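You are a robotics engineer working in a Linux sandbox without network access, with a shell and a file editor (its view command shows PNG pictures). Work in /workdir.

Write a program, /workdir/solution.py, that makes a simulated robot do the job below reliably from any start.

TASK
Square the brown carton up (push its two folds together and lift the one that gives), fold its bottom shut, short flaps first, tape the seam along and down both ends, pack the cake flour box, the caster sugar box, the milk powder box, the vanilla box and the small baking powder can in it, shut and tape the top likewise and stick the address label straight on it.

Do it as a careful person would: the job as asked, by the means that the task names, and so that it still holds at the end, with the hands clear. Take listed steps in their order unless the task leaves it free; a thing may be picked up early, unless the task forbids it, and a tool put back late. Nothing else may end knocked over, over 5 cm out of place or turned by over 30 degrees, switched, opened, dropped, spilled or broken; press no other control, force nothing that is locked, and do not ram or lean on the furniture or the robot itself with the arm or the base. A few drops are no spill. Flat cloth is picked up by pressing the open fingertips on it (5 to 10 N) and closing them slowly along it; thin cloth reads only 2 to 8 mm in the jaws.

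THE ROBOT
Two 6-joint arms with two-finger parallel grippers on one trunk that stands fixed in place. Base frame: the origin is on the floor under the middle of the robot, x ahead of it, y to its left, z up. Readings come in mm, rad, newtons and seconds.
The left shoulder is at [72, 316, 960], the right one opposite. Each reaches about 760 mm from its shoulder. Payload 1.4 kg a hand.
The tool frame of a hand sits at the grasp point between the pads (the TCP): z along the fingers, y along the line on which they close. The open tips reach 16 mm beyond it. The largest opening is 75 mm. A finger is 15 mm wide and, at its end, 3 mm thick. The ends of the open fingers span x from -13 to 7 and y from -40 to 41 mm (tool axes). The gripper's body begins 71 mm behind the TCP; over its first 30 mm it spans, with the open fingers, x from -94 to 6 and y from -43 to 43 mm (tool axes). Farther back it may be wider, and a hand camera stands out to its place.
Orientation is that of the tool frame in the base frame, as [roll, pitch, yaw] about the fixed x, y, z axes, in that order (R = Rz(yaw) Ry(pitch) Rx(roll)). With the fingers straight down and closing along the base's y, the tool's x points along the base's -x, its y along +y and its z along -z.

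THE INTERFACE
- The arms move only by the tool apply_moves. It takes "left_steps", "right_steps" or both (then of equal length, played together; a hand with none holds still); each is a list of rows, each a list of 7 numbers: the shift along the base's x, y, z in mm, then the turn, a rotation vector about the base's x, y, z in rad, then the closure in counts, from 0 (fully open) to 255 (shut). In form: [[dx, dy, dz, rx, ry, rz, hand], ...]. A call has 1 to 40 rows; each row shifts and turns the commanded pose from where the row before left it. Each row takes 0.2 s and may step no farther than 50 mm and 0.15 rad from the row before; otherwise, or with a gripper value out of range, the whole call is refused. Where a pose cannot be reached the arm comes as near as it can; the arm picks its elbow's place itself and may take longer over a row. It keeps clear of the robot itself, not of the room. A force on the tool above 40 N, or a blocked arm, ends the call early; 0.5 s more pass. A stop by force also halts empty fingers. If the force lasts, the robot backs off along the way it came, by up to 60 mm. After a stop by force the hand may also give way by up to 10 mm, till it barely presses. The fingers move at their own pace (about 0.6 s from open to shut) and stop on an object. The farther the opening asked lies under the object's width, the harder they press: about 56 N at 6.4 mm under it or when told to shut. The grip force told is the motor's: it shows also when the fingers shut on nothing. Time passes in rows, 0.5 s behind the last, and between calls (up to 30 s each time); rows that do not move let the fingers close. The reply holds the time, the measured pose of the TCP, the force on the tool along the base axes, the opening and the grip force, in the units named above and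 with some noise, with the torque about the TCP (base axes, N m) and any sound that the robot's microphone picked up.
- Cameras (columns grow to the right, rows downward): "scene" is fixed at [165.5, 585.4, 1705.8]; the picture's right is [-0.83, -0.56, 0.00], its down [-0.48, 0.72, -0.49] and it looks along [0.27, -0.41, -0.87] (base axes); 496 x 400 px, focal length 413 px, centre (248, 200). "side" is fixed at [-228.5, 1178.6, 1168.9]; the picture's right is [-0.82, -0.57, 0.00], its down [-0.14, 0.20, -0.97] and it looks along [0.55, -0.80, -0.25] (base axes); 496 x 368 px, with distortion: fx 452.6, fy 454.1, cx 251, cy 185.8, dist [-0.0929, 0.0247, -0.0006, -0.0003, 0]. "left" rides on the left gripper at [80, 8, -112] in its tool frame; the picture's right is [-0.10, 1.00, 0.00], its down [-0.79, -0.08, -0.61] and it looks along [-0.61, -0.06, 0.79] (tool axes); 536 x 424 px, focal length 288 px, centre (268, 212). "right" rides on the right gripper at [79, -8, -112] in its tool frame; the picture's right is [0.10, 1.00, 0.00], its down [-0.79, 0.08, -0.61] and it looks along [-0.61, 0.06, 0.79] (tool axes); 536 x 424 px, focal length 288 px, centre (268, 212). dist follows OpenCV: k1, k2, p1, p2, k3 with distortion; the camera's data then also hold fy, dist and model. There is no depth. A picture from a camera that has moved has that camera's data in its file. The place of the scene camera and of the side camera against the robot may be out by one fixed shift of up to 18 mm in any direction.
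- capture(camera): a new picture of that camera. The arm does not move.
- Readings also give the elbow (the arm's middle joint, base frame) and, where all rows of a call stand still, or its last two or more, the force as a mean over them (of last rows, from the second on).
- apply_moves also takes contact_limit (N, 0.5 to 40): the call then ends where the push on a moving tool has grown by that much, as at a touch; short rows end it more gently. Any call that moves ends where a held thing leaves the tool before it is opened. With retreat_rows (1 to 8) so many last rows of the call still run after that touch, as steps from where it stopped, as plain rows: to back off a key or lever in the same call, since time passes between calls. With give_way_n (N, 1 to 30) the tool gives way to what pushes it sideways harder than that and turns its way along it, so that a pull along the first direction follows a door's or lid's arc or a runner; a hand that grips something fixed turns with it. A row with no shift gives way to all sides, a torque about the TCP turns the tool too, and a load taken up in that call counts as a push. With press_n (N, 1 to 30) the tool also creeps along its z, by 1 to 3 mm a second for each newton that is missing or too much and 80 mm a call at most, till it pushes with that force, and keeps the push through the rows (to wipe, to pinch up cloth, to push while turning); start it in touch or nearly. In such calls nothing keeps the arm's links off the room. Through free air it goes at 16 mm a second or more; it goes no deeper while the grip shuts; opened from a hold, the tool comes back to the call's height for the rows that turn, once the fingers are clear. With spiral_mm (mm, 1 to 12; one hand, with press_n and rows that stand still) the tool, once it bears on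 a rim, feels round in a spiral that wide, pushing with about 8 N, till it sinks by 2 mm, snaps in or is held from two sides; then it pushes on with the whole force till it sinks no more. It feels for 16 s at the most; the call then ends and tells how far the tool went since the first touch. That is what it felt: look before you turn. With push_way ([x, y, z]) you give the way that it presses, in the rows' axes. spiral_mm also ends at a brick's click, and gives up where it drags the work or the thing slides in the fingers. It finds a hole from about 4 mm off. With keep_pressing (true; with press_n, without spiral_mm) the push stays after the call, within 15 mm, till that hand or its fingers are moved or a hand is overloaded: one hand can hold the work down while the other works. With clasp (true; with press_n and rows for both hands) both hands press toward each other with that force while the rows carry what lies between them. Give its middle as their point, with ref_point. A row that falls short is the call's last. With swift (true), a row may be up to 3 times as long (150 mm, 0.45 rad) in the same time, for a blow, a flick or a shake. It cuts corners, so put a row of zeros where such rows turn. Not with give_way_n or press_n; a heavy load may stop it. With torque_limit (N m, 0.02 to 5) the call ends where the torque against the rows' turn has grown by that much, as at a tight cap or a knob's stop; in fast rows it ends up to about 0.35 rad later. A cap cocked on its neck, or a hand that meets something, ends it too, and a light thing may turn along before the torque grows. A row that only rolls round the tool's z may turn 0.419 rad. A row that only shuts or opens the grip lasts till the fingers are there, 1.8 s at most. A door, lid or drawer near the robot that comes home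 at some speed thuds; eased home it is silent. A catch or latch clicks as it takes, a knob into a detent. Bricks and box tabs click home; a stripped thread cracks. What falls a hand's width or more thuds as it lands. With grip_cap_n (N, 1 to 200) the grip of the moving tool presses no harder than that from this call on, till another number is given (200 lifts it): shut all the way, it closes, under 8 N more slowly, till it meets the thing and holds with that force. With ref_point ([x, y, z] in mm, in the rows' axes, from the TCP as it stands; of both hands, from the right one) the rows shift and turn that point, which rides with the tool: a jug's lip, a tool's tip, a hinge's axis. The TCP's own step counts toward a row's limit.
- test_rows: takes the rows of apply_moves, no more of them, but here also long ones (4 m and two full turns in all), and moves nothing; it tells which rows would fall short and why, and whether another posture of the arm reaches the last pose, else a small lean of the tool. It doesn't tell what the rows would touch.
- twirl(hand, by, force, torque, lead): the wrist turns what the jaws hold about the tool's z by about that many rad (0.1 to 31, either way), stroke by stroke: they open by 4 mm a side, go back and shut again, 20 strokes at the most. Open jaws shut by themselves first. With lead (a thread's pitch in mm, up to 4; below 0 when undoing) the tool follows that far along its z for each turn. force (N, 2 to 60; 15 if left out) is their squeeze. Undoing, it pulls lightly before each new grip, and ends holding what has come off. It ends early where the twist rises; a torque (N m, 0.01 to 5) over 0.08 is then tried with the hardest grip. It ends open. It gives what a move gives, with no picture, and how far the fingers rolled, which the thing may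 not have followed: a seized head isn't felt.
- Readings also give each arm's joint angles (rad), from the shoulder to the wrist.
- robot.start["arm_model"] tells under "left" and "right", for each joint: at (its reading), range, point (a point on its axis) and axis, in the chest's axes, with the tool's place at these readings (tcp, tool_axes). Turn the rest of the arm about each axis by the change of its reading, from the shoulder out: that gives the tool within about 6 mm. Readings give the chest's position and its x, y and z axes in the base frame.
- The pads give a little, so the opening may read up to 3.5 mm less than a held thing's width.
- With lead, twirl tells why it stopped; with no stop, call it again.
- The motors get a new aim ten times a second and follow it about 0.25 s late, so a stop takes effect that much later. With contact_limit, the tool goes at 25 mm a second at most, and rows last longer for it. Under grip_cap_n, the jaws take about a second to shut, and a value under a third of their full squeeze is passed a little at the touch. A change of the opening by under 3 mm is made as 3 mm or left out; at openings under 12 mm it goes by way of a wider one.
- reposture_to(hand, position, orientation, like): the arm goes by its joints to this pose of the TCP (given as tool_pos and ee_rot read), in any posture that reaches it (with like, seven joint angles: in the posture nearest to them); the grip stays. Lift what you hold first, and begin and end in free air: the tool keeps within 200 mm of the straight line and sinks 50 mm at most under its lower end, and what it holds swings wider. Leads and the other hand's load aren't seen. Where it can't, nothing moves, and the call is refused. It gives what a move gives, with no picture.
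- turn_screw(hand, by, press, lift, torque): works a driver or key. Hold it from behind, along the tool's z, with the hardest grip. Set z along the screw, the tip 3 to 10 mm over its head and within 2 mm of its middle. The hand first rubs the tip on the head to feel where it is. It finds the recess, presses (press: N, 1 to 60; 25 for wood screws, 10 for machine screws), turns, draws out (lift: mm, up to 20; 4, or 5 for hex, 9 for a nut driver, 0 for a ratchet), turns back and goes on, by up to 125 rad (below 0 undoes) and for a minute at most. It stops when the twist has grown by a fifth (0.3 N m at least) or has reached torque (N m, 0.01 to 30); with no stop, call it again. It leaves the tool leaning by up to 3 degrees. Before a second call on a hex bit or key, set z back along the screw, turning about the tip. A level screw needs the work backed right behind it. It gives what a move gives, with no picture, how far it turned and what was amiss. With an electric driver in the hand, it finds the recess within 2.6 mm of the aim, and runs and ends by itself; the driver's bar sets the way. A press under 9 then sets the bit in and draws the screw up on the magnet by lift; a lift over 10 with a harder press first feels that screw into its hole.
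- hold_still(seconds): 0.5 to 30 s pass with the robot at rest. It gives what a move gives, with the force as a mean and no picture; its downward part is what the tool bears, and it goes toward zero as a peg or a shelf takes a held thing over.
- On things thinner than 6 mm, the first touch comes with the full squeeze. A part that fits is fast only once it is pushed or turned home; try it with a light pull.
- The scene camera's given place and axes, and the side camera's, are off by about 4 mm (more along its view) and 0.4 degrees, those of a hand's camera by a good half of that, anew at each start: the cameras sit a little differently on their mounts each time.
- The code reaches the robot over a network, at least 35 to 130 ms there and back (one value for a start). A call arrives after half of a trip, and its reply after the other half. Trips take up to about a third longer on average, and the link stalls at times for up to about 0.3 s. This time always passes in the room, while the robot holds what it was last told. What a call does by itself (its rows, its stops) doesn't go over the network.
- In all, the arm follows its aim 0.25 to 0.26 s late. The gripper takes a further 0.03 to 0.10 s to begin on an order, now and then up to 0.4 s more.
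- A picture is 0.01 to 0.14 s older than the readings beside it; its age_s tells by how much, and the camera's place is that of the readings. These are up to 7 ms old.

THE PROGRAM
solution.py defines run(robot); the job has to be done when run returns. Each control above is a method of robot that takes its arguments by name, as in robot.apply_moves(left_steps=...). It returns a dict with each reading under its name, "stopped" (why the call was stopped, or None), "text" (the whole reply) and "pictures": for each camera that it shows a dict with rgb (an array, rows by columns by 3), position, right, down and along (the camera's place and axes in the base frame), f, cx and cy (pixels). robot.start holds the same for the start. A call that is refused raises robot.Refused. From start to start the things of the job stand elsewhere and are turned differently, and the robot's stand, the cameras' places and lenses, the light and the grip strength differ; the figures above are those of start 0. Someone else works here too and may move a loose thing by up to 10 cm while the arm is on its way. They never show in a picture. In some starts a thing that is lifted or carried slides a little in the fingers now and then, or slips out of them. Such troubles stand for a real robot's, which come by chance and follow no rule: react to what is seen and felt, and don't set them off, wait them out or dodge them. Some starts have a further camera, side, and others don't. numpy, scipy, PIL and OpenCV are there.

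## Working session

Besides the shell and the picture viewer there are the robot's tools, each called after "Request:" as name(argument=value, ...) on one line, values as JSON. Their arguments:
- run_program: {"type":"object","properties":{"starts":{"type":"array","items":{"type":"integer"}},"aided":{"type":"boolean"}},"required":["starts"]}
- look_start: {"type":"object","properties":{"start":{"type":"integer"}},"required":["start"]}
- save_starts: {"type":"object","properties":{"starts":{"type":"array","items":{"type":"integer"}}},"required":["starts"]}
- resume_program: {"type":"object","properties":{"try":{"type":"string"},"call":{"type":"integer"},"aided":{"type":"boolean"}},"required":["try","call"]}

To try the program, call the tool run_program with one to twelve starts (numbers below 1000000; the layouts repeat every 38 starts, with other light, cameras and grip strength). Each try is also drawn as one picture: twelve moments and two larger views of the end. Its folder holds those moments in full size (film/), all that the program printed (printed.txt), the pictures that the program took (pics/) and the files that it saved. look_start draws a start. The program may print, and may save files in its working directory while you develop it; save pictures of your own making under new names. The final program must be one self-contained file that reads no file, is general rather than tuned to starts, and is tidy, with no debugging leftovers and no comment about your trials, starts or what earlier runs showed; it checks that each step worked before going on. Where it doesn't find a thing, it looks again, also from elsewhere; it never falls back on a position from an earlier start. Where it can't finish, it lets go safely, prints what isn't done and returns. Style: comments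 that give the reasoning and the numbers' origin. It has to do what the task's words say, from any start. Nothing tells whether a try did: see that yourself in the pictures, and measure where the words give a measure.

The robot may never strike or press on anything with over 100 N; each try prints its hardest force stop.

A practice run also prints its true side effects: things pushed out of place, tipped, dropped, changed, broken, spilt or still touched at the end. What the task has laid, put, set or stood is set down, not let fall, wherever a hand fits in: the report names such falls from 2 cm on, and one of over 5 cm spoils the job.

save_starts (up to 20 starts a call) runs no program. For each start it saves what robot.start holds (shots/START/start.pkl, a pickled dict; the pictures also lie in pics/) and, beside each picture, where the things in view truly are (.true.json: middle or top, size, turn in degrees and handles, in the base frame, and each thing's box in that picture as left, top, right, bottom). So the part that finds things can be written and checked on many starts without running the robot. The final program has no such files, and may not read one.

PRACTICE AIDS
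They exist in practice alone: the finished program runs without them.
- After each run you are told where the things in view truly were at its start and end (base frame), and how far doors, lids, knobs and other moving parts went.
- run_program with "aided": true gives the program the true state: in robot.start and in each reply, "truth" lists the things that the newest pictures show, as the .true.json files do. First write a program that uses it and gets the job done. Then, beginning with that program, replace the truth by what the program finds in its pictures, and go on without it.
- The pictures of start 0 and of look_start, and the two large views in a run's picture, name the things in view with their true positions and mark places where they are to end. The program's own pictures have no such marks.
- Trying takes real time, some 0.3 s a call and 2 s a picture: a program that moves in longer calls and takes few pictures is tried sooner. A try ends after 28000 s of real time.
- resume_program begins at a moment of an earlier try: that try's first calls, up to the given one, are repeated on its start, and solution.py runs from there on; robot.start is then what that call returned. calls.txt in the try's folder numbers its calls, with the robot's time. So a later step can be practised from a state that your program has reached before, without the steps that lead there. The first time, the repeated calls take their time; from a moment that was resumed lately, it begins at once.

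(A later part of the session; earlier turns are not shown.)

```bash
cd /workdir && ls && wc -l src/*.py && cat src/g_job.py
```

```text
__pycache__
build.py
ck.py
crop.py
dev.py
ds.py
e1.py
e2.py
e3.py
ed.py
lagf.py
lagfit.py
last.py
lay.py
lg.sh
lint.py
mall.sh
maps.py
maps2.py
mock.py
montage.py
mv.py
old
pics
rec.py
reloc.py
resurvey.py
runs
shots
sol.py
solution.py
src
start0
stub.sh
t1.py
t_rank.py
t_turn.py
trk.py
truth.py
v
   216 src/a_base.py
   307 src/b_robot.py
   127 src/b_room.py
   190 src/c_calib.py
   240 src/c_sight.py
   112 src/d_carton.py
    47 src/e_things.py
   101 src/f_poses.py
   254 src/g_job.py
   263 src/h_erect.py
   188 src/i_shut.py
   264 src/j_tape.py
   191 src/k_move.py
   230 src/l_pack.py
   151 src/m_label.py
    58 src/z_run.py
  2939 total
# ----------------------------------------------------------------------------------------------
# The job's footing: what is known of the things, where to look from, and where the work is easiest.
# ----------------------------------------------------------------------------------------------
CARTON, TAPE_GUN, ADDRESS, LABEL_FEEDER = "carton", "tape gun", "address label", "label feeder"
PARKED = {hand: (vec(330, 470 * s, 990), pointing(20, 10 * s)) for hand, s in SIDE.items()}
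SURE = 0.45      # a merit above what chance gives
EASY = 10.0      # a margin (see Job.ease) that leaves nothing to wish for
ENOUGH = 3.0     # and one that will do
HEADINGS = range(95, 131, 5)    # of the seam: the right hand's gun needs its right end turned from the robot
# Changes to a viewpoint that is out of reach: swing round the target, height (degrees), distance, roll.
VIEW_CHANGES = sorted(product((0, 15, -15, 35, -35), (0, 10, -10, 20), (0, -50, 60, -110), (0, 30, -30)),
                      key=lambda c: abs(c[0]) + abs(c[1]) + abs(c[2]) / 5 + abs(c[3]) / 3)


class Work:
    """Key poses of a piece of work, as stages {hand: pose}, for each of its choices; earlier ones are preferred.

    A stage may name the carton as it then stands, for the hands' bodies to clear. touches names what the fingers may touch.
    slack is added to the joints' margin where that is not the point.
    """

    def __init__(self, stages, *choices, touches=(), width=8.0, enough=EASY, slack=0.0):
        self.stages, self.choices = stages, list(product(*choices))
        self.touches, self.width, self.enough, self.slack = touches, width, enough, slack


class Job(Robot):
    def __init__(self, link):
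        super().__init__(link)
        self.things = {}
        self.table_edge = None
        self.gun_home = None     # where the tape gun lay at first
        self.gun_rest = None     # and where it lies between the strips
        self.packed = []
        self.doubted = None      # the thing that the last close look did not bear out
        self.hold = None         # the gun's pose in the right hand's tool axes

    carton = property(lambda self: self.things[CARTON])

    def note(self, name, thing):
        self.things[name], self.room.things[name] = thing, thing.boxes()

    def forget(self, name):
        del self.room.things[name]
        return self.things.pop(name)

    def under_hand(self, hand, thing, hold):
        """Where a thing that has just left the hand is to be looked for."""
        p, R = self.arm[hand].pose()
        return thing.at(vec(*(p + R @ hold[0])[:2], thing.p[2]), rot(Z, azimuth(R @ hold[1][:, 0])))

    @staticmethod
    def bearing(hand, target):
        """From this side a hand looks at a target most easily."""
        return azimuth(vec(60, 300 * SIDE[hand], 0) - target) + 14

    def viewpoint(self, hand, target, swing, far, height, others):
        """A free pose that has the target 20 degrees off the fingers, in the middle of the picture's clear part."""
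        for more_swing, higher, farther, roll in VIEW_CHANGES:
            way = rot(Z, self.bearing(hand, target) + swing + more_swing) @ vec(cosd(height + higher), 0, sind(height + higher))
            pose = with_point(target + (far + farther) * way, frame(-way, x=-Z) @ rot(Z, roll) @ rot(Y, 20), vec(80, 8 * SIDE[hand], -112))
            if self.arm[hand].room(pose) > 0.08 and self.room.clearance(arm_balls(hand, joints_for(hand, *pose)[0], 0), others) > 35:
                return pose
        raise Trouble(f"the {hand} camera finds no place to look from")

    def pictures(self, target, hands, swing=0.0, far=400.0, height=45.0):
        goals = {hand: PARKED[hand] for hand in SIDE if self.arm[hand].held is None}
        others = None
        for hand in hands:
            goals[hand] = self.viewpoint(hand, target, swing, far, height, others)
            others = self.arm[hand].balls(joints_for(hand, *goals[hand])[0])
        self.travel(goals)
        # Shut jaws hide the least; they are shut only here, where nothing can get between them.
        self.grip({hand: SHUT for hand in hands}, wait=4 if any(self.arm[hand].width > 3 for hand in hands) else 1)
        return [self.look(hand) for hand in hands]

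    def locate(self, name, *guesses, hands=SIDE):
        """Find a thing where it is expected; failing that, in any of the guessed states round there, from more sides."""
        guesses = guesses or (self.things[name],)
        self.note(name, guesses[0])
        hands, others, views = [hand for hand in hands if self.arm[hand].held is None], bulk_of(self.things, name), []
        for swing, far in ((0, 400), (-35, 480), (35, 480)):
            views += self.pictures(guesses[0].p + 20 * Z, hands, swing, far)
            thing, sure = found(guesses[0], views, others, grid(36, 36, 6), range(-12, 13, 3))
            if sure < SURE:
                thing, sure = max((found(guess, views, others, grid(130, 130, 8), range(-48, 49, 4)) for guess in guesses),
                                  key=lambda fit: fit[1])
            if sure >= SURE:
                self.note(name, thing)
                return thing
        raise Trouble(f"the {name} is not to be seen")

    def confirm(self, name, *hands):
        """A last look from close by: someone may have moved the thing while the hands were on their way.

        Such a look shows little, so it is not repeated if one from afar has since found the thing at the same place.
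        """
        thing, others, doubted = self.things[name], bulk_of(self.things, name), self.doubted
        self.doubted = None
        if doubted is None or distance(doubted.pose, thing.pose) > 12:
            if merit(*fitted(thing, (2, 2, 2, 0, 0, 1), [self.look(hand) for hand in hands], others), others) < 0.3:
                self.doubted = thing
                raise Trouble(f"the {name} is not where it was")

    def approach(self, goals, name=CARTON, still=()):
        """Go to the poses from which a step begins; an idle hand keeps out of the way."""
        self.travel({**PARKED, **goals})
        hands = [hand for hand in goals if hand not in still]
        self.settle(*hands, tries=2)
        self.confirm(name, *hands)

    def ease(self, stages, touches=(), width=8.0, floor=-np.inf, slack=0.0):
        """The least margin at these stages: in mm to the things, and in hundredths of a radian to the joints' ends."""
        postures = [{hand: joints_for(hand, *stage[hand][:2], self.arm[hand].offset) for hand in SIDE if hand in stage} for stage in stages]
        least = slack + min(100 * room for posture in postures for _, room in posture.values())
        boxes = self.room.boxes((CARTON, *touches))
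        for stage, posture in zip(stages, postures):
            if least <= floor:
                break
            arms = [arm_balls(hand, q, width) for hand, (q, _) in posture.items()]
            balls = np.vstack(arms)
            least = min(least, gaps(balls, boxes).min())
            if len(arms) == 2:
                least = min(least, apartness(*arms) - 20)    # the robot itself keeps its arms some 20 mm apart
            if CARTON in stage:
                # The balls enclose the bodies generously, and a flap gives way.
                least = min(least, gaps(balls[balls[:, 3] > 0], stage[CARTON].boxes()).min() + 8)
        return least

    def best_choice(self, work, thing, floor=-np.inf):
        best = floor, work.choices[0]
        for choice in work.choices:
            ease = self.ease(work.stages(thing, *choice), work.touches, work.width, best[0], work.slack)
            best = max(best, (ease, choice), key=lambda pair: pair[0])
            if ease >= work.enough:
                break
        return best

    def choose(self, work, thing=None):
        ease, choice = self.best_choice(work, thing or self.carton)
        if ease < -ENOUGH:
            raise Trouble("the hands have no room for the next step")
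        return choice

    def suits(self, works, carton):
        return all(self.best_choice(work, carton, 0)[0] >= ENOUGH for work in works)

    def best_place(self, works, places):
        """Of (carton, cost) pairs, the carton that leaves these works the widest margins; None if none will do."""
        best, chosen = np.exp(ENOUGH / 4), None
        for carton, cost in sorted(places, key=lambda place: place[1]):
            for work in works:
                if cost < best:
                    cost += np.exp(-min(self.best_choice(work, carton, -4 * np.log(best - cost))[0], 2 * EASY) / 4)
            if cost < best - 1e-6:
                best, chosen = cost, carton
        return chosen

    def standing_place(self, works, later, carton, headings=HEADINGS):
        """The best place for these works, and if it can be for the later ones too.

        The erect carton is to stand all on the table, with room to turn: its corners lie 138 mm out.
        """
        places = []
        for x, y in product(range(370, 491, 12), range(-100, 181, 20)):
            gap = self.room.clearance(np.array([[x, y, TABLE + 4, 138]]), but=(CARTON, "table"))
            for heading in headings:
                inside = x - LONG / 2 * abs(cosd(heading)) - WIDE / 2 * sind(heading) - self.table_edge
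                way = np.linalg.norm(carton.p[:2] - (x, y)) + 2 * abs(heading - azimuth(carton.along))
                places.append((carton.put(x, y, heading), np.exp(-gap / 8) + np.exp(-(inside + 15) / 8) + way / 3000))
        place = self.best_place([*later, *works], places) or self.best_place(works, places)
        require(place, "there is no place on the table where the arms can do the next step")
        return place

    def back_off(self, arm):
        """Let go of any flap, and leave by whichever way is the freest."""
        if self.room.clearance(arm.balls()) < 25:
            if arm.held is None:
                self.grip({arm.hand: jaws(arm.width + 20 * (arm.grip == SHUT and arm.width > 1))})
            back = -arm.aim[1][:, 2]
            ways = [shifted(arm.aim, far * unit(way)) for far in (70, 40, 15) for way in (back, back + Z, Z)]
            self.lead(arm.hand, max(ways, key=lambda pose: min(self.room.clearance(arm.balls(joints_for(arm.hand, *pose)[0])),
                                                               1000 * arm.room(pose))), speed=60, wait=1)
        if arm.astray:
            self.restate(arm)

    def withdraw(self):
        """Get both hands free. A move that is cut short on the way is no reason to leave out the others."""
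        for move in (self.relax, *(lambda arm=arm: self.back_off(arm) for arm in self.arm.values())):
            for _ in range(2):
                with suppress(Trouble):
                    move()
                    break

    def attempt(self, what, step, look_again=None, done=lambda: False, tries=4):
        """Do a step, which raises Trouble unless it sees its result; after trouble, back off, look and try again.

        Unless told otherwise, it is the carton that is looked for.
        """
        for count in range(tries + 1):
            try:
                if count:
                    self.withdraw()
                    (look_again or (lambda: self.locate(CARTON)))()
                    if done():
                        return None
                if count < tries:
                    return step()
            except Trouble as trouble:
                print(f"While trying to {what}: {trouble}.")
        raise Trouble(f"could not {what}")


def look_round(job):
    """Calibrate the arms, and find all things on the table."""
    calibration = survey(job)
    seen_by = {hand: [view for view in calibration.views if view.hand == hand] for hand in SIDE}
    middle = [view for view in calibration.views if abs(view.p[1]) < 260]

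    heights = {}

    def search(name, thing, views, shifts, turns, least=SURE):
        views, others, heights[name] = list(views), bulk_of(job.things, name), thing.p[2]
        for swing in (0, -40, 40, None):
            guess, sure = found(thing, views, others, shifts, turns)
            if sure >= least:
                return job.note(name, guess)
            require(swing is not None, f"the {name} is not to be seen")
            views += job.pictures(guess.p if swing else thing.p, [LEFT if thing.p[1] > 0 else RIGHT], swing, 480)

    search("leaflet", LEAFLET, middle, grid(160, 180, 8), range(-27, 28, 3))
    search(CARTON, flat_carton(), middle, grid(160, 200, 8), range(-36, 37, 3))
    search("board", BOARD, seen_by[RIGHT], grid(130, 130, 8), range(-24, 25, 3), 0.38)
    for name in (FLOUR, SUGAR, MILK, VANILLA):
        search(name, GOODS[name], seen_by[LEFT], grid(260, 260, 8), range(0, 180, 10))
    calibration.refine(job.things, heights)
    for arm in job.arm.values():
        arm.aim = arm.pose()
    for name, thing in job.things.items():
        job.note(name, thing)
    search(CAN, GOODS[CAN], seen_by[LEFT], grid(260, 260, 4), [0])
    search("tray", TRAY, seen_by[LEFT], grid(170, 170, 8), range(0, 180, 4))
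    board = job.things["board"]
    for name, thing in ((TAPE_GUN, GUN), (ADDRESS, LABEL), (LABEL_FEEDER, FEEDER)):
        search(name, thing.at(vec(*board.p[:2], thing.p[2]), board.R), seen_by[RIGHT], grid(130, 130, 6), range(-12, 13, 3))
    job.gun_home = job.things[TAPE_GUN]

    # The table reaches at least as far as the things on it do, but for a corner that may overhang.
    nearest = min(box.corners()[:, 0].min() for name in (CARTON, "board", "tray") for box in job.things[name].boxes()) + 20
    views = job.pictures(vec(nearest - 50, 0, TABLE), [LEFT], -70, 460) + job.pictures(vec(nearest - 50, 0, TABLE), [RIGHT], 42, 460)
    # What shows nearer than 170 mm is the robot's own beam.
    places = np.outer(np.linspace(max(nearest - 150, 170), max(nearest + 10, 170), 41) - TABLE_EDGE.p[0], X)
    edge, sure = found(TABLE_EDGE, views, bulk_of(job.things, None), places, (-2, 0, 2))
    job.table_edge = edge.p[0] if sure >= SURE else nearest
```

```bash
cd /workdir && cat src/k_move.py src/l_pack.py
```

```text
# ----------------------------------------------------------------------------------------------
# Moving the erect carton with two fingertips: sliding it, turning it round, and turning it over.
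# ----------------------------------------------------------------------------------------------
POKE_TURNS = [pointing(tilt, toward, roll) for tilt in range(0, 61, 15) for toward in range(0, 360 if tilt else 1, 30) for roll in range(0, 360, 30)]


def pokes(job, hand, spots):
    """The smoothest run of poses that keeps a fingertip on the spots (point, normal, carton), for as many as can be reached."""
    fixed, layers, total, last = job.room.boxes(but=(CARTON,)), [], None, None
    for p, normal, carton in spots:
        options, boxes = [], fixed + carton.boxes()
        for pose in (touching(p, normal, R) for R in POKE_TURNS if R[:, 2] @ normal < 0.1):
            q, room = joints_for(hand, *pose, job.arm[hand].offset)
            if room > 0.1 and (last is None or np.linalg.norm(last - q * JOINT_LEVER, axis=1).min() < 260):
                # The farther from the touch, the more room is asked for.
                balls = arm_balls(hand, q, 0)
                far = np.linalg.norm(balls[:, :3] - p, axis=1)
                gap = gaps((balls + np.outer(np.minimum(0.12 * far, 16), (0, 0, 0, 1)))[far > 26], boxes).min()
                if gap > 0 and job.arm[hand].room(shifted(pose, 22 * normal)) > 0.02:
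                    options.append((pose, q * JOINT_LEVER, 60 * max(0, 0.4 - room) + 6 * max(0, 4 - gap)))
        if not options:
            break
        poses, postures, costs = zip(*options)
        sums = np.zeros((len(poses), 1)) if last is None else total + (cdist(postures, last) / 20) ** 2
        total, last = sums.min(1) + costs, np.array(postures)
        layers.append((poses, sums.argmin(1)))
    way, k = [], layers and total.argmin()
    for poses, before in reversed(layers):
        way.insert(0, poses[k])
        k = before[k]
    return way


def clasping(job, states, spot):
    """Take the carton through these states between two opposite fingertips; spot(carton) is the right one's (point, normal).

    Returns for how many states the arms' reach lasts, and the function that does it. A squeeze of 7 N
    holds against the table's friction on the full carton, which is some 3 N.
    """
    spots = {RIGHT: [(*spot(state), state) for state in states]}
    spots[LEFT] = [(state.p + (p - state.p) * [-1, -1, 1], -normal, state) for p, normal, state in spots[RIGHT]]
    ways = {hand: pokes(job, hand, spots[hand]) for hand in SIDE}
    count = min(map(len, ways.values()))

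    def stage(k, gap, squeeze=0.0):
        return {hand: (*shifted(ways[hand][k], gap * spots[hand][k][1]), -squeeze * spots[hand][k][1]) for hand in SIDE}

    def act():
        for arm in job.arm.values():
            arm.grip, arm.touch = SHUT, TIP
        job.approach({hand: pose[:2] for hand, pose in stage(0, 20).items()})
        job.lead_both(stage(0, -4), speed=40, wait=1)
        job.lead_both(*(stage(k, -4, 7) for k in range(count)), speed=60, wait=2)
        job.lead_both(stage(count - 1, 0), stage(count - 1, 22), speed=50)
        job.locate(CARTON, states[count - 1])

    return count, act


def on_the_way(carton, goal, turn):
    shares = np.linspace(0, 1, int(abs(turn) / 16) + 3)
    return [carton.put(*(carton.p + share * (goal.p - carton.p))[:2], azimuth(carton.along) + share * turn) for share in shares]


def slide_carton(job, goal):
    """Clasp it by the middles of its end walls, or lower down where the flaps overhang them, and drag it."""
    states = on_the_way(job.carton, goal, azimuth(goal.along) - azimuth(job.carton.along))
    plans = [clasping(job, states, lambda state: (state.p - (LONG / 2 + CARD) * state.along + height * Z, -state.along))
             for height in (5, -15, -30)]
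    count, act = max(plans, key=lambda plan: plan[0])
    require(count > 1, "the fingers cannot get at the carton's ends")
    act()


def turning_stroke(job, goal, most):
    """Clasp two opposite walls and turn the carton anticlockwise; 10 mm off their middles the squeeze itself helps."""
    carton, plans = job.carton, []
    for wall in WALLS:
        def spot(state, wall=wall):
            middle, normal, _, _ = state.wall(wall)
            return middle + CARD * normal + 10 * cross(Z, normal) + 20 * Z, normal

        # The right fingertip can follow its wall from the side near the robot round to the far side.
        start = azimuth(carton.wall(wall)[1])
        turn = min(most, -35 - start)
        if start > -168 and turn > 5:
            states = on_the_way(carton, goal, turn)
            count, act = clasping(job, states, spot)
            plans.append((turn * (count - 1) / (len(states) - 1), act))
    turn, act = max(plans, key=lambda plan: plan[0], default=(0, None))
    require(turn > 5, "the fingers cannot get at the carton's walls")
    act()


def turn_round(job, goal):
    """Turn the carton anticlockwise till it stands as the goal does, with its ends swapped."""
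    def missing():
        return (azimuth(goal.along) + 180 - azimuth(job.carton.along) + 45) % 360 - 45

    for _ in range(6):
        if missing() < 9:
            return job.note(CARTON, job.carton.ends_swapped())
        job.attempt("turn the carton round", lambda: turning_stroke(job, goal, missing()), done=lambda: missing() < 9)
    raise Trouble("could not turn the carton round")


def arrange(job, works, later=(), headings=HEADINGS):
    """See to it that the carton stands square, where these works can be done, and if it can be the later ones too."""
    for _ in range(2):
        carton = job.carton
        if not job.suits(works, carton):
            goal = job.standing_place(works, later, carton, headings)
            elsewhere = distance(goal.pose, carton.pose) > 10
            if elsewhere and carton.firm:
                slide_carton(job, goal)
            elif elsewhere:
                carry(job, works, later)
        # Pushed at its ends, a carton that is more than 7 degrees out of square folds up.
        if not job.carton.firm and abs(job.carton.skew - 90) > 5:
            handle(job, SHEAR, job.carton)


def pivot_of(carton):
    """Where the carton is to hang: 41 mm from its middle toward the open end, which is 30 mm beyond its centre of gravity.

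    Bottom up, it has to begin tipping while it still rests on the table, else it breaks loose late and swings wildly.
    For that the pivot lies 20 mm aside: the carton's 1.2 N then outdo the fingertips' friction of about 15 N mm.
    """
    return carton.p - 41 * carton.taped[0] * (carton.R[:, 2] + 0.49 * carton.stands * carton.away)


def pivot_stages(carton, tilts, places):
    """The fingertips on the end walls, at each (away from the pivot, height over the table, gap)."""
    under = pivot_of(carton) * [1, 1, 0] + TABLE * Z
    return [{hand: end_clasp(hand, under + away * carton.away + height * Z, carton.along, gap, tilt) for hand, tilt in zip(SIDE, tilts)}
            for away, height, gap in places]


# Its corners lie up to 137 mm from the pivot. It hangs 30 degrees short of upright, and is rolled the rest on the table.
HANGING = 152
ROLLING_OFF = ((-55, HANGING), (-52, 142), (-20, 124), (0, 97))
CLASP_TILTS = ((20, 34), (20, 45), (34, 34), (10, 45))
CLASP = Work(lambda carton, tilts: pivot_stages(carton.but(taped=(UP,)), tilts, ((0, 80, 24), (15, HANGING, 0))), CLASP_TILTS)
UNCLASP = Work(lambda carton, tilts: pivot_stages(carton, tilts, ((*ROLLING_OFF[0], 0), (*ROLLING_OFF[-1], 24))), CLASP_TILTS)


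def rolled(carton, angle):
    """With its taped end turned so far away from the robot, from straight up."""
    R = rot(carton.along, angle) @ np.column_stack([carton.along, -carton.away, Z])
    carton = (carton if UP in carton.taped else carton.faces_swapped()).at(carton.p, R).resting()
    return carton.faces_swapped() if angle == 180 else carton


def find_rolled(job):
    """Upright and bottom up, the carton has the same outline; the tape on top tells them apart."""
    carton = job.locate(CARTON, job.carton, *(rolled(job.carton, angle) for angle in (180, 90, -90)))
    if carton.stands:
        seam = rolled(carton, 0).top + np.outer(range(-90, 91, 15), carton.along)
        bottom_up = tape_on(job.pictures(carton.p + 20 * Z, SIDE), seam, carton.away, Z).mean() > 0.6
        if bottom_up != (UP in carton.taped):
            job.locate(CARTON, rolled(carton, 0 if bottom_up else 180))


def turn_over(job):
    """Lifted by two fingertips, the carton tips over between them by itself, whether it stands bottom up or lies on a side."""
    arrange(job, [CLASP])
    carton = job.carton
    goal = job.standing_place([UNCLASP], [*OPENING, *packing(job, SLOTS)], rolled(carton, 180), range(100, 131, 5))
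    (tilts,) = job.choose(Work(lambda state, tilts: CLASP.stages(state, tilts) + UNCLASP.stages(goal, tilts), CLASP_TILTS))
    # From its side it hangs straight, so it is set down with no more roll than the way it came asks for.
    way = 1 if carton.stands else 0.4 * np.sign(carton.R[:, 2] @ carton.away)
    low = pivot_of(carton)[2] - TABLE

    def stage(state, away, height, gap=-3.0, squeeze=5.0):
        poses, = pivot_stages(state, tilts, [(way * away, height, gap)])
        return {hand: (*pose, squeeze * (0.12 * Z - SIDE[hand] * state.along)) for hand, pose in poses.items()}

    for arm in job.arm.values():
        arm.grip, arm.touch = SHUT, TIP
    job.approach({hand: pose[:2] for hand, pose in stage(carton, 0, low, 24).items()})
    job.lead_both(stage(carton, 0, low, -5, 0), speed=40, wait=1)
    job.lead_both(stage(carton, 0, low), speed=40, wait=2)
    job.lead_both(stage(carton, 15, low + 12), stage(carton, 15, 115), speed=30)
    # Slowly while its corners pass under the pivot, for little damps the swing.
    job.lead_both(stage(carton, 15, HANGING), speed=10, wait=4)
    job.note(CARTON, goal)
    job.lead_both(stage(goal, *ROLLING_OFF[0]), speed=40, wait=3)
    job.lead_both(*(stage(goal, *place) for place in ROLLING_OFF[1:]), speed=25, wait=2)
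    job.lead_both(*(stage(goal, *ROLLING_OFF[-1], gap, 0) for gap in (0, 25)), speed=50)
    find_rolled(job)
    require(UP not in job.carton.taped, "the carton did not tip over")
# ----------------------------------------------------------------------------------------------
# Packing. The hand is 200 mm long with its camera, so the flaps are first bent out of its way.
# ----------------------------------------------------------------------------------------------
def spreading(carton, hand, tilt, angle, gap=0.0, height=0.0, force=0.0):
    """The left fingertip inside the far flap, the right one inside the near flap."""
    wall = FAR if hand == LEFT else NEAR
    (crease, way, _), inward = carton.flap(wall, angle), -carton.wall(wall)[1]
    R = rot(cross(Z, inward), -10) @ from_the_end(hand, carton.along, tilt)
    return *touching(crease + 52 * way + gap * inward + height * Z, inward, R), -force * inward


SPREAD = {hand: Work(lambda carton, tilt, hand=hand: [{hand: spreading(carton, hand, tilt, 0, 15, 45)}, {hand: spreading(carton, hand, tilt, -22)}],
                     (33, 40)) for hand in SIDE}
SPLAY = Work(lambda carton, *tilts: [{hand: shifted(short_flap_splay(carton, hand, angle, tilt, gap), height * Z) for hand, tilt in zip(SIDE, tilts)}
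                                     for angle, gap, height in ((0, 20, 45), (-52, 0, 0))], (12, 24), (26, 38, 14))
OPENING = [*SPREAD.values(), SPLAY]


def spread_long_flaps(job):
    """Leaning in ever so little, they would jam the short flaps."""
    arrange(job, SPREAD.values(), [SPLAY, *packing(job, SLOTS)])
    carton, tilts = job.carton, {hand: job.choose(SPREAD[hand])[0] for hand in SIDE}

    def stage(angle, *more):
        return {hand: spreading(carton, hand, tilts[hand], angle, *more) for hand in SIDE}

    for arm in job.arm.values():
        arm.grip, arm.touch = SHUT, TIP
    job.approach({hand: pose[:2] for hand, pose in stage(None, 15, 45).items()})
    job.lead_both(stage(None, 15), stage(None, 6), stage(-22, 0, 0, 6), speed=60, wait=2)
    job.pause(CREEP / 2)
    job.lead_both(stage(None, 4), stage(None, 8, 45), speed=70)
    job.locate(CARTON, carton.folded(near=-8, far=-8))
    require(max(job.carton.flaps[UP, NEAR], job.carton.flaps[UP, FAR]) < 1, "a long flap still leans in")


def splay_short_flaps(job):
    """To their stop at 45 degrees, from where they come back to 35. That takes some 6 N."""
    arrange(job, [SPLAY], packing(job, SLOTS))
    carton, tilts = job.carton, dict(zip(SIDE, job.choose(SPLAY)))

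    def stage(angle, gap=0.0, height=0.0, force=0.0):
        return {hand: (*shifted(short_flap_splay(carton, hand, angle, tilts[hand], gap), height * Z), force * carton.flap(hand, angle)[2])
                for hand in SIDE}

    job.approach({hand: pose[:2] for hand, pose in stage(None, 20, 45).items()})
    first = min(carton.flaps[UP, hand] for hand in SIDE)
    job.lead_both(stage(None, 16), stage(None), *(stage(first + share * (-52 - first), force=7 * share) for share in np.linspace(0.2, 1, 5)),
                  speed=70, wait=2)
    job.pause(CREEP / 2)
    job.lead_both(stage(-40, force=2), stage(-25), stage(-25, 25, 30), speed=90)
    job.locate(CARTON, carton.folded(left=-34, right=-34))
    require(max(job.carton.flaps[UP, hand] for hand in SIDE) < -14, "a short flap is still in the way")


# Where the goods go, in this order: along the seam, away from the robot, and over the carton's floor.
# The boxes lie lengthwise in two rows with room for a finger between them; the can stands on the flour.
# The long boxes go to the left end, for there the hand's camera must stay back from the flap.
SLOTS = {FLOUR: (46, 36, 0), SUGAR: (44, -37, 0), MILK: (-45, -40, 0), VANILLA: (-56, 40, 0), CAN: (20, 38, 40)}
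GOODS_GRIP = 16     # N: twenty times the heaviest box's weight, and gentle on card


def size_of(name):
    return GOODS[name].bulk[0].size


def slot(carton, name, lean=0.0):
    """A good in its place; leant, its top tips toward the carton's middle and it stands on its inner edge."""
    (along, away, height), size = SLOTS[name], size_of(name)
    middle = carton.p + along * carton.along + away * carton.away + (height + size[2] / 2 + CARD - HIGH / 2) * Z
    edge, tip = np.sign(away) * size[1] / 2 * carton.away + size[2] / 2 * Z, rot(carton.along, -np.sign(away) * lean)
    return GOODS[name].at(middle - edge + tip @ edge, tip @ np.column_stack([carton.along, -carton.away, Z]))


def goods_grasp(good, pitch, offset, depth=17.0):
    """Across the good's width, the tips so deep; pitched, so that the hand's body rises clear of the right flap."""
    return good.p + good.R @ vec(offset, 0, good.bulk[0].size[2] / 2 + 16 - depth), good.R @ rot(Y, pitch) @ frame(-Z, x=X)


def lowering(carton, name, lean, grasp, heights):
    """The hand so high over a good's place. At the top, the wrist's range asks for a pitch of 25 degrees."""
    good, heights = slot(carton, name, lean), np.minimum(heights, 185 - SLOTS[name][2])
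    (p, R), more = goods_grasp(good, *grasp), max(25 - grasp[0], 0)
    return [(p + height * good.R[:, 2], rot(good.R[:, 1], more * max(height - 25, 0) / 160) @ R) for height in heights]


# The grasps, as pitch and offset, with which the hand's camera clears the left flap and its fingers the right one.
GRASPS = {FLOUR: ((0, -11), (5, -22), (10, -30)), SUGAR: ((0, -11), (5, -20), (10, -28)),
          MILK: ((25, 0), (20, 14), (15, 22), (30, -8)), VANILLA: ((25, 11), (30, 4), (20, 22)), CAN: ((10, 0), (0, 0), (15, 0))}


def picking(good, pitch, offset, turn, cant):
    """Poses at a good, and before and over it. A hand that is canted sideways reaches farther; the good then tips into line."""
    good = good.changed(vec(0, 0, 0, 0, 0, turn))
    pose, tip = goods_grasp(good, pitch, offset), rot(good.R[:, 0], cant)
    grasp = with_point(pose[0] + pose[1] @ TIP, tip @ pose[1])
    return grasp, shifted(grasp, 32 * tip[:, 2]), shifted(grasp, 42 * tip[:, 2] + 15 * Z)


def best_picking(job, name, pitch, offset, beside):
    """The room that is left at best, and for that the turn of the hand, its cant, and the spare opening of the jaws."""
    def room(turn, cant, spare):
        stages = [{LEFT: pose, **beside} for pose in picking(job.things[name], pitch, offset, turn, cant)]
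        return min(EASY, job.ease(stages, (name, "tray", "table"), size_of(name)[1] + spare))

    choices = product(range(0, 360, 20 if name == CAN else 180), (0, -7, 7, -14, 14, -20, 20), (22, 14))
    return max(((room(*choice), *choice) for choice in choices), key=lambda c: c[0] - abs(c[2]) / 4 + c[3] / 4)


def packing(job, names):
    """Lowering these goods into the carton, and fetching them from beside its splayed flaps."""
    def works(name):
        turn, cant = best_picking(job, name, *GRASPS[name][0], {})[1:3]
        poses = picking(job.things[name], *GRASPS[name][0], turn, cant)
        return (Work(lambda carton, grasp: [{LEFT: pose} for pose in lowering(carton, name, 12, grasp, (0, 80, 185))], GRASPS[name]),
                Work(lambda carton: [{LEFT: pose, CARTON: carton.folded(left=-38, near=-10, far=-10)} for pose in poses],
                     touches=(*GOODS, "tray", "table"), slack=np.inf))

    return [work for name in names for work in works(name)]


def way_in(job, name):
    """The lean, the grasp's pitch and offset, and the picking that keep the hand farthest from all else."""
    # Flaps and walls are thickened outward, so that a finger that pokes through one shows as deep in it.
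    panels = job.carton.boxes()
    boxes = [Box(panel.p + 38 * panel.R[:, 1], panel.R, panel.size + 76 * Y) for panel in panels[:4] + panels[8:]]
    boxes += [box for packed in job.packed for box in slot(job.carton, packed).boxes()]
    pickings = {grasp: best_picking(job, name, *grasp, {CARTON: job.carton}) for grasp in GRASPS[name]}

    def score(lean, grasp):
        poses = lowering(job.carton, name, lean, grasp, (0, 25, 50, 80, 110, 185))
        gap = min(gaps(arm_balls(LEFT, joints_for(LEFT, *pose)[0], size_of(name)[1] + 6), boxes).min() for pose in poses[:-1])
        reach = min(job.arm[LEFT].room(pose) for pose in poses)
        return min(gap, 8) + 2 * min(pickings[grasp][0], ENOUGH) + 300 * min(reach, 0.05) - 0.05 * lean - 0.1 * abs(grasp[1])

    lean, grasp = max(product((8, 11, 14), pickings), key=lambda choice: score(*choice))
    return lean, *grasp, *pickings[grasp][1:]


def has_good(job, name):
    return abs(job.arm[LEFT].width + 1 - size_of(name)[1]) < 4


def let_go_of(job, name):
    arm, wider = job.arm[LEFT], jaws(max(size_of(name)[1] + 9, job.arm[LEFT].width + 6))
    arm.held, arm.load = None, (0.0, 0 * Z)
    job.grip({LEFT: wider}, wait=3)
    job.grip({LEFT: wider}, wait=1, grip_cap_n=200)


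def stow(job, name, lean, grasp):
    """Lower the good in the hand into its place. If the carton has been moved meanwhile, the other hand looks for it."""
    try:
        job.approach({LEFT: lowering(job.carton, name, lean, grasp, [185])[0]})
    except Trouble:
        if job.doubted is not job.carton:
            raise
        job.travel({LEFT: PARKED[LEFT]})
        job.locate(CARTON)
        job.approach({LEFT: lowering(job.carton, name, lean, grasp, [185])[0]})
    require(has_good(job, name), "it slipped out of the fingers")
    low, down = lowering(job.carton, name, lean, grasp, (25, -1))
    job.lead(LEFT, low, speed=90, wait=1)
    job.settle(LEFT, tries=1)
    job.lead(LEFT, down, speed=40, wait=1)


def lies_inside(job, name):
    """Look down into the carton, along its seam."""
    carton, views = job.carton, []
    swing = azimuth(carton.along) - job.bearing(LEFT, carton.p)
    for more, turns in ((0, range(-12, 13, 4)), (-15, range(0, 180, 10))):
        views += job.pictures(carton.p - 20 * Z, [LEFT], swing + more, 340, 65)
        shifts = grid(24, 24, 6) if more == 0 else grid(150, 150, 6)
        good, sure = found(slot(carton, name), views, bulk_of(job.things, name), shifts, turns)
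        if sure >= SURE and carton.encloses(good.p):
            job.packed.append(name)
            job.forget(name)
            return True
    return False


def pack(job, name):
    waiting = [other for other in SLOTS if other not in job.packed]
    arrange(job, packing(job, [name]), packing(job, waiting[1:]))
    arm, size, good = job.arm[LEFT], size_of(name), job.things[name]
    lean, pitch, offset, turn, cant, spare = way_in(job, name)
    grasp, before, over = picking(good, pitch, offset, turn, cant)
    depth = 17 + size[1] / 2 * sind(abs(cant))
    held = Box(*hold_of(good, goods_grasp(good, pitch, offset, depth)), size)
    arm.grip, arm.touch = jaws(size[1] + spare), 0 * Z
    job.approach({LEFT: over}, name)
    job.lead(LEFT, before, wait=1)
    job.settle(LEFT, tries=2)
    job.lead(LEFT, grasp, speed=60, wait=1)
    try:
        job.grip({LEFT: SHUT}, wait=6, grip_cap_n=GOODS_GRIP)
        require(has_good(job, name), "the fingers missed it")
        # The goods weigh about as much as water does, less two fifths.
        arm.held, arm.load = np.column_stack([held.corners(), np.full(8, 4)]), (size.prod() / 170000, held.p)
        del job.room.things[name]
        job.lead(LEFT, before, over, speed=100)
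        stow(job, name, lean, (pitch, offset, depth))
    except Trouble:
        if has_good(job, name):
            job.withdraw()
            job.travel({LEFT: over})
            job.lead(LEFT, before, grasp, speed=60, wait=2)
        elif arm.held is not None:
            good = job.under_hand(LEFT, good, (held.p, held.R))
        let_go_of(job, name)
        job.note(name, good)
        raise
    let_go_of(job, name)
    job.note(name, slot(job.carton, name))
    job.lead(LEFT, *lowering(job.carton, name, lean, (pitch, offset, depth), [175]), speed=100)
    job.locate(CARTON)
    require(lies_inside(job, name), "it does not show in the carton")


def pack_goods(job):
    def look_for(name):
        good = job.things[name]
        if not (job.locate(CARTON).encloses(good.p, 40) and lies_inside(job, name)):
            job.locate(name, good, good.changed(vec(0, 0, 0, 0, 0, 90)), hands=[LEFT])

    job.attempt("spread the long flaps", lambda: spread_long_flaps(job))
    job.attempt("splay the short flaps", lambda: splay_short_flaps(job))
    for name in SLOTS:
        job.attempt(f"pack the {name}", lambda: pack(job, name), lambda: look_for(name), lambda: name in job.packed)
```

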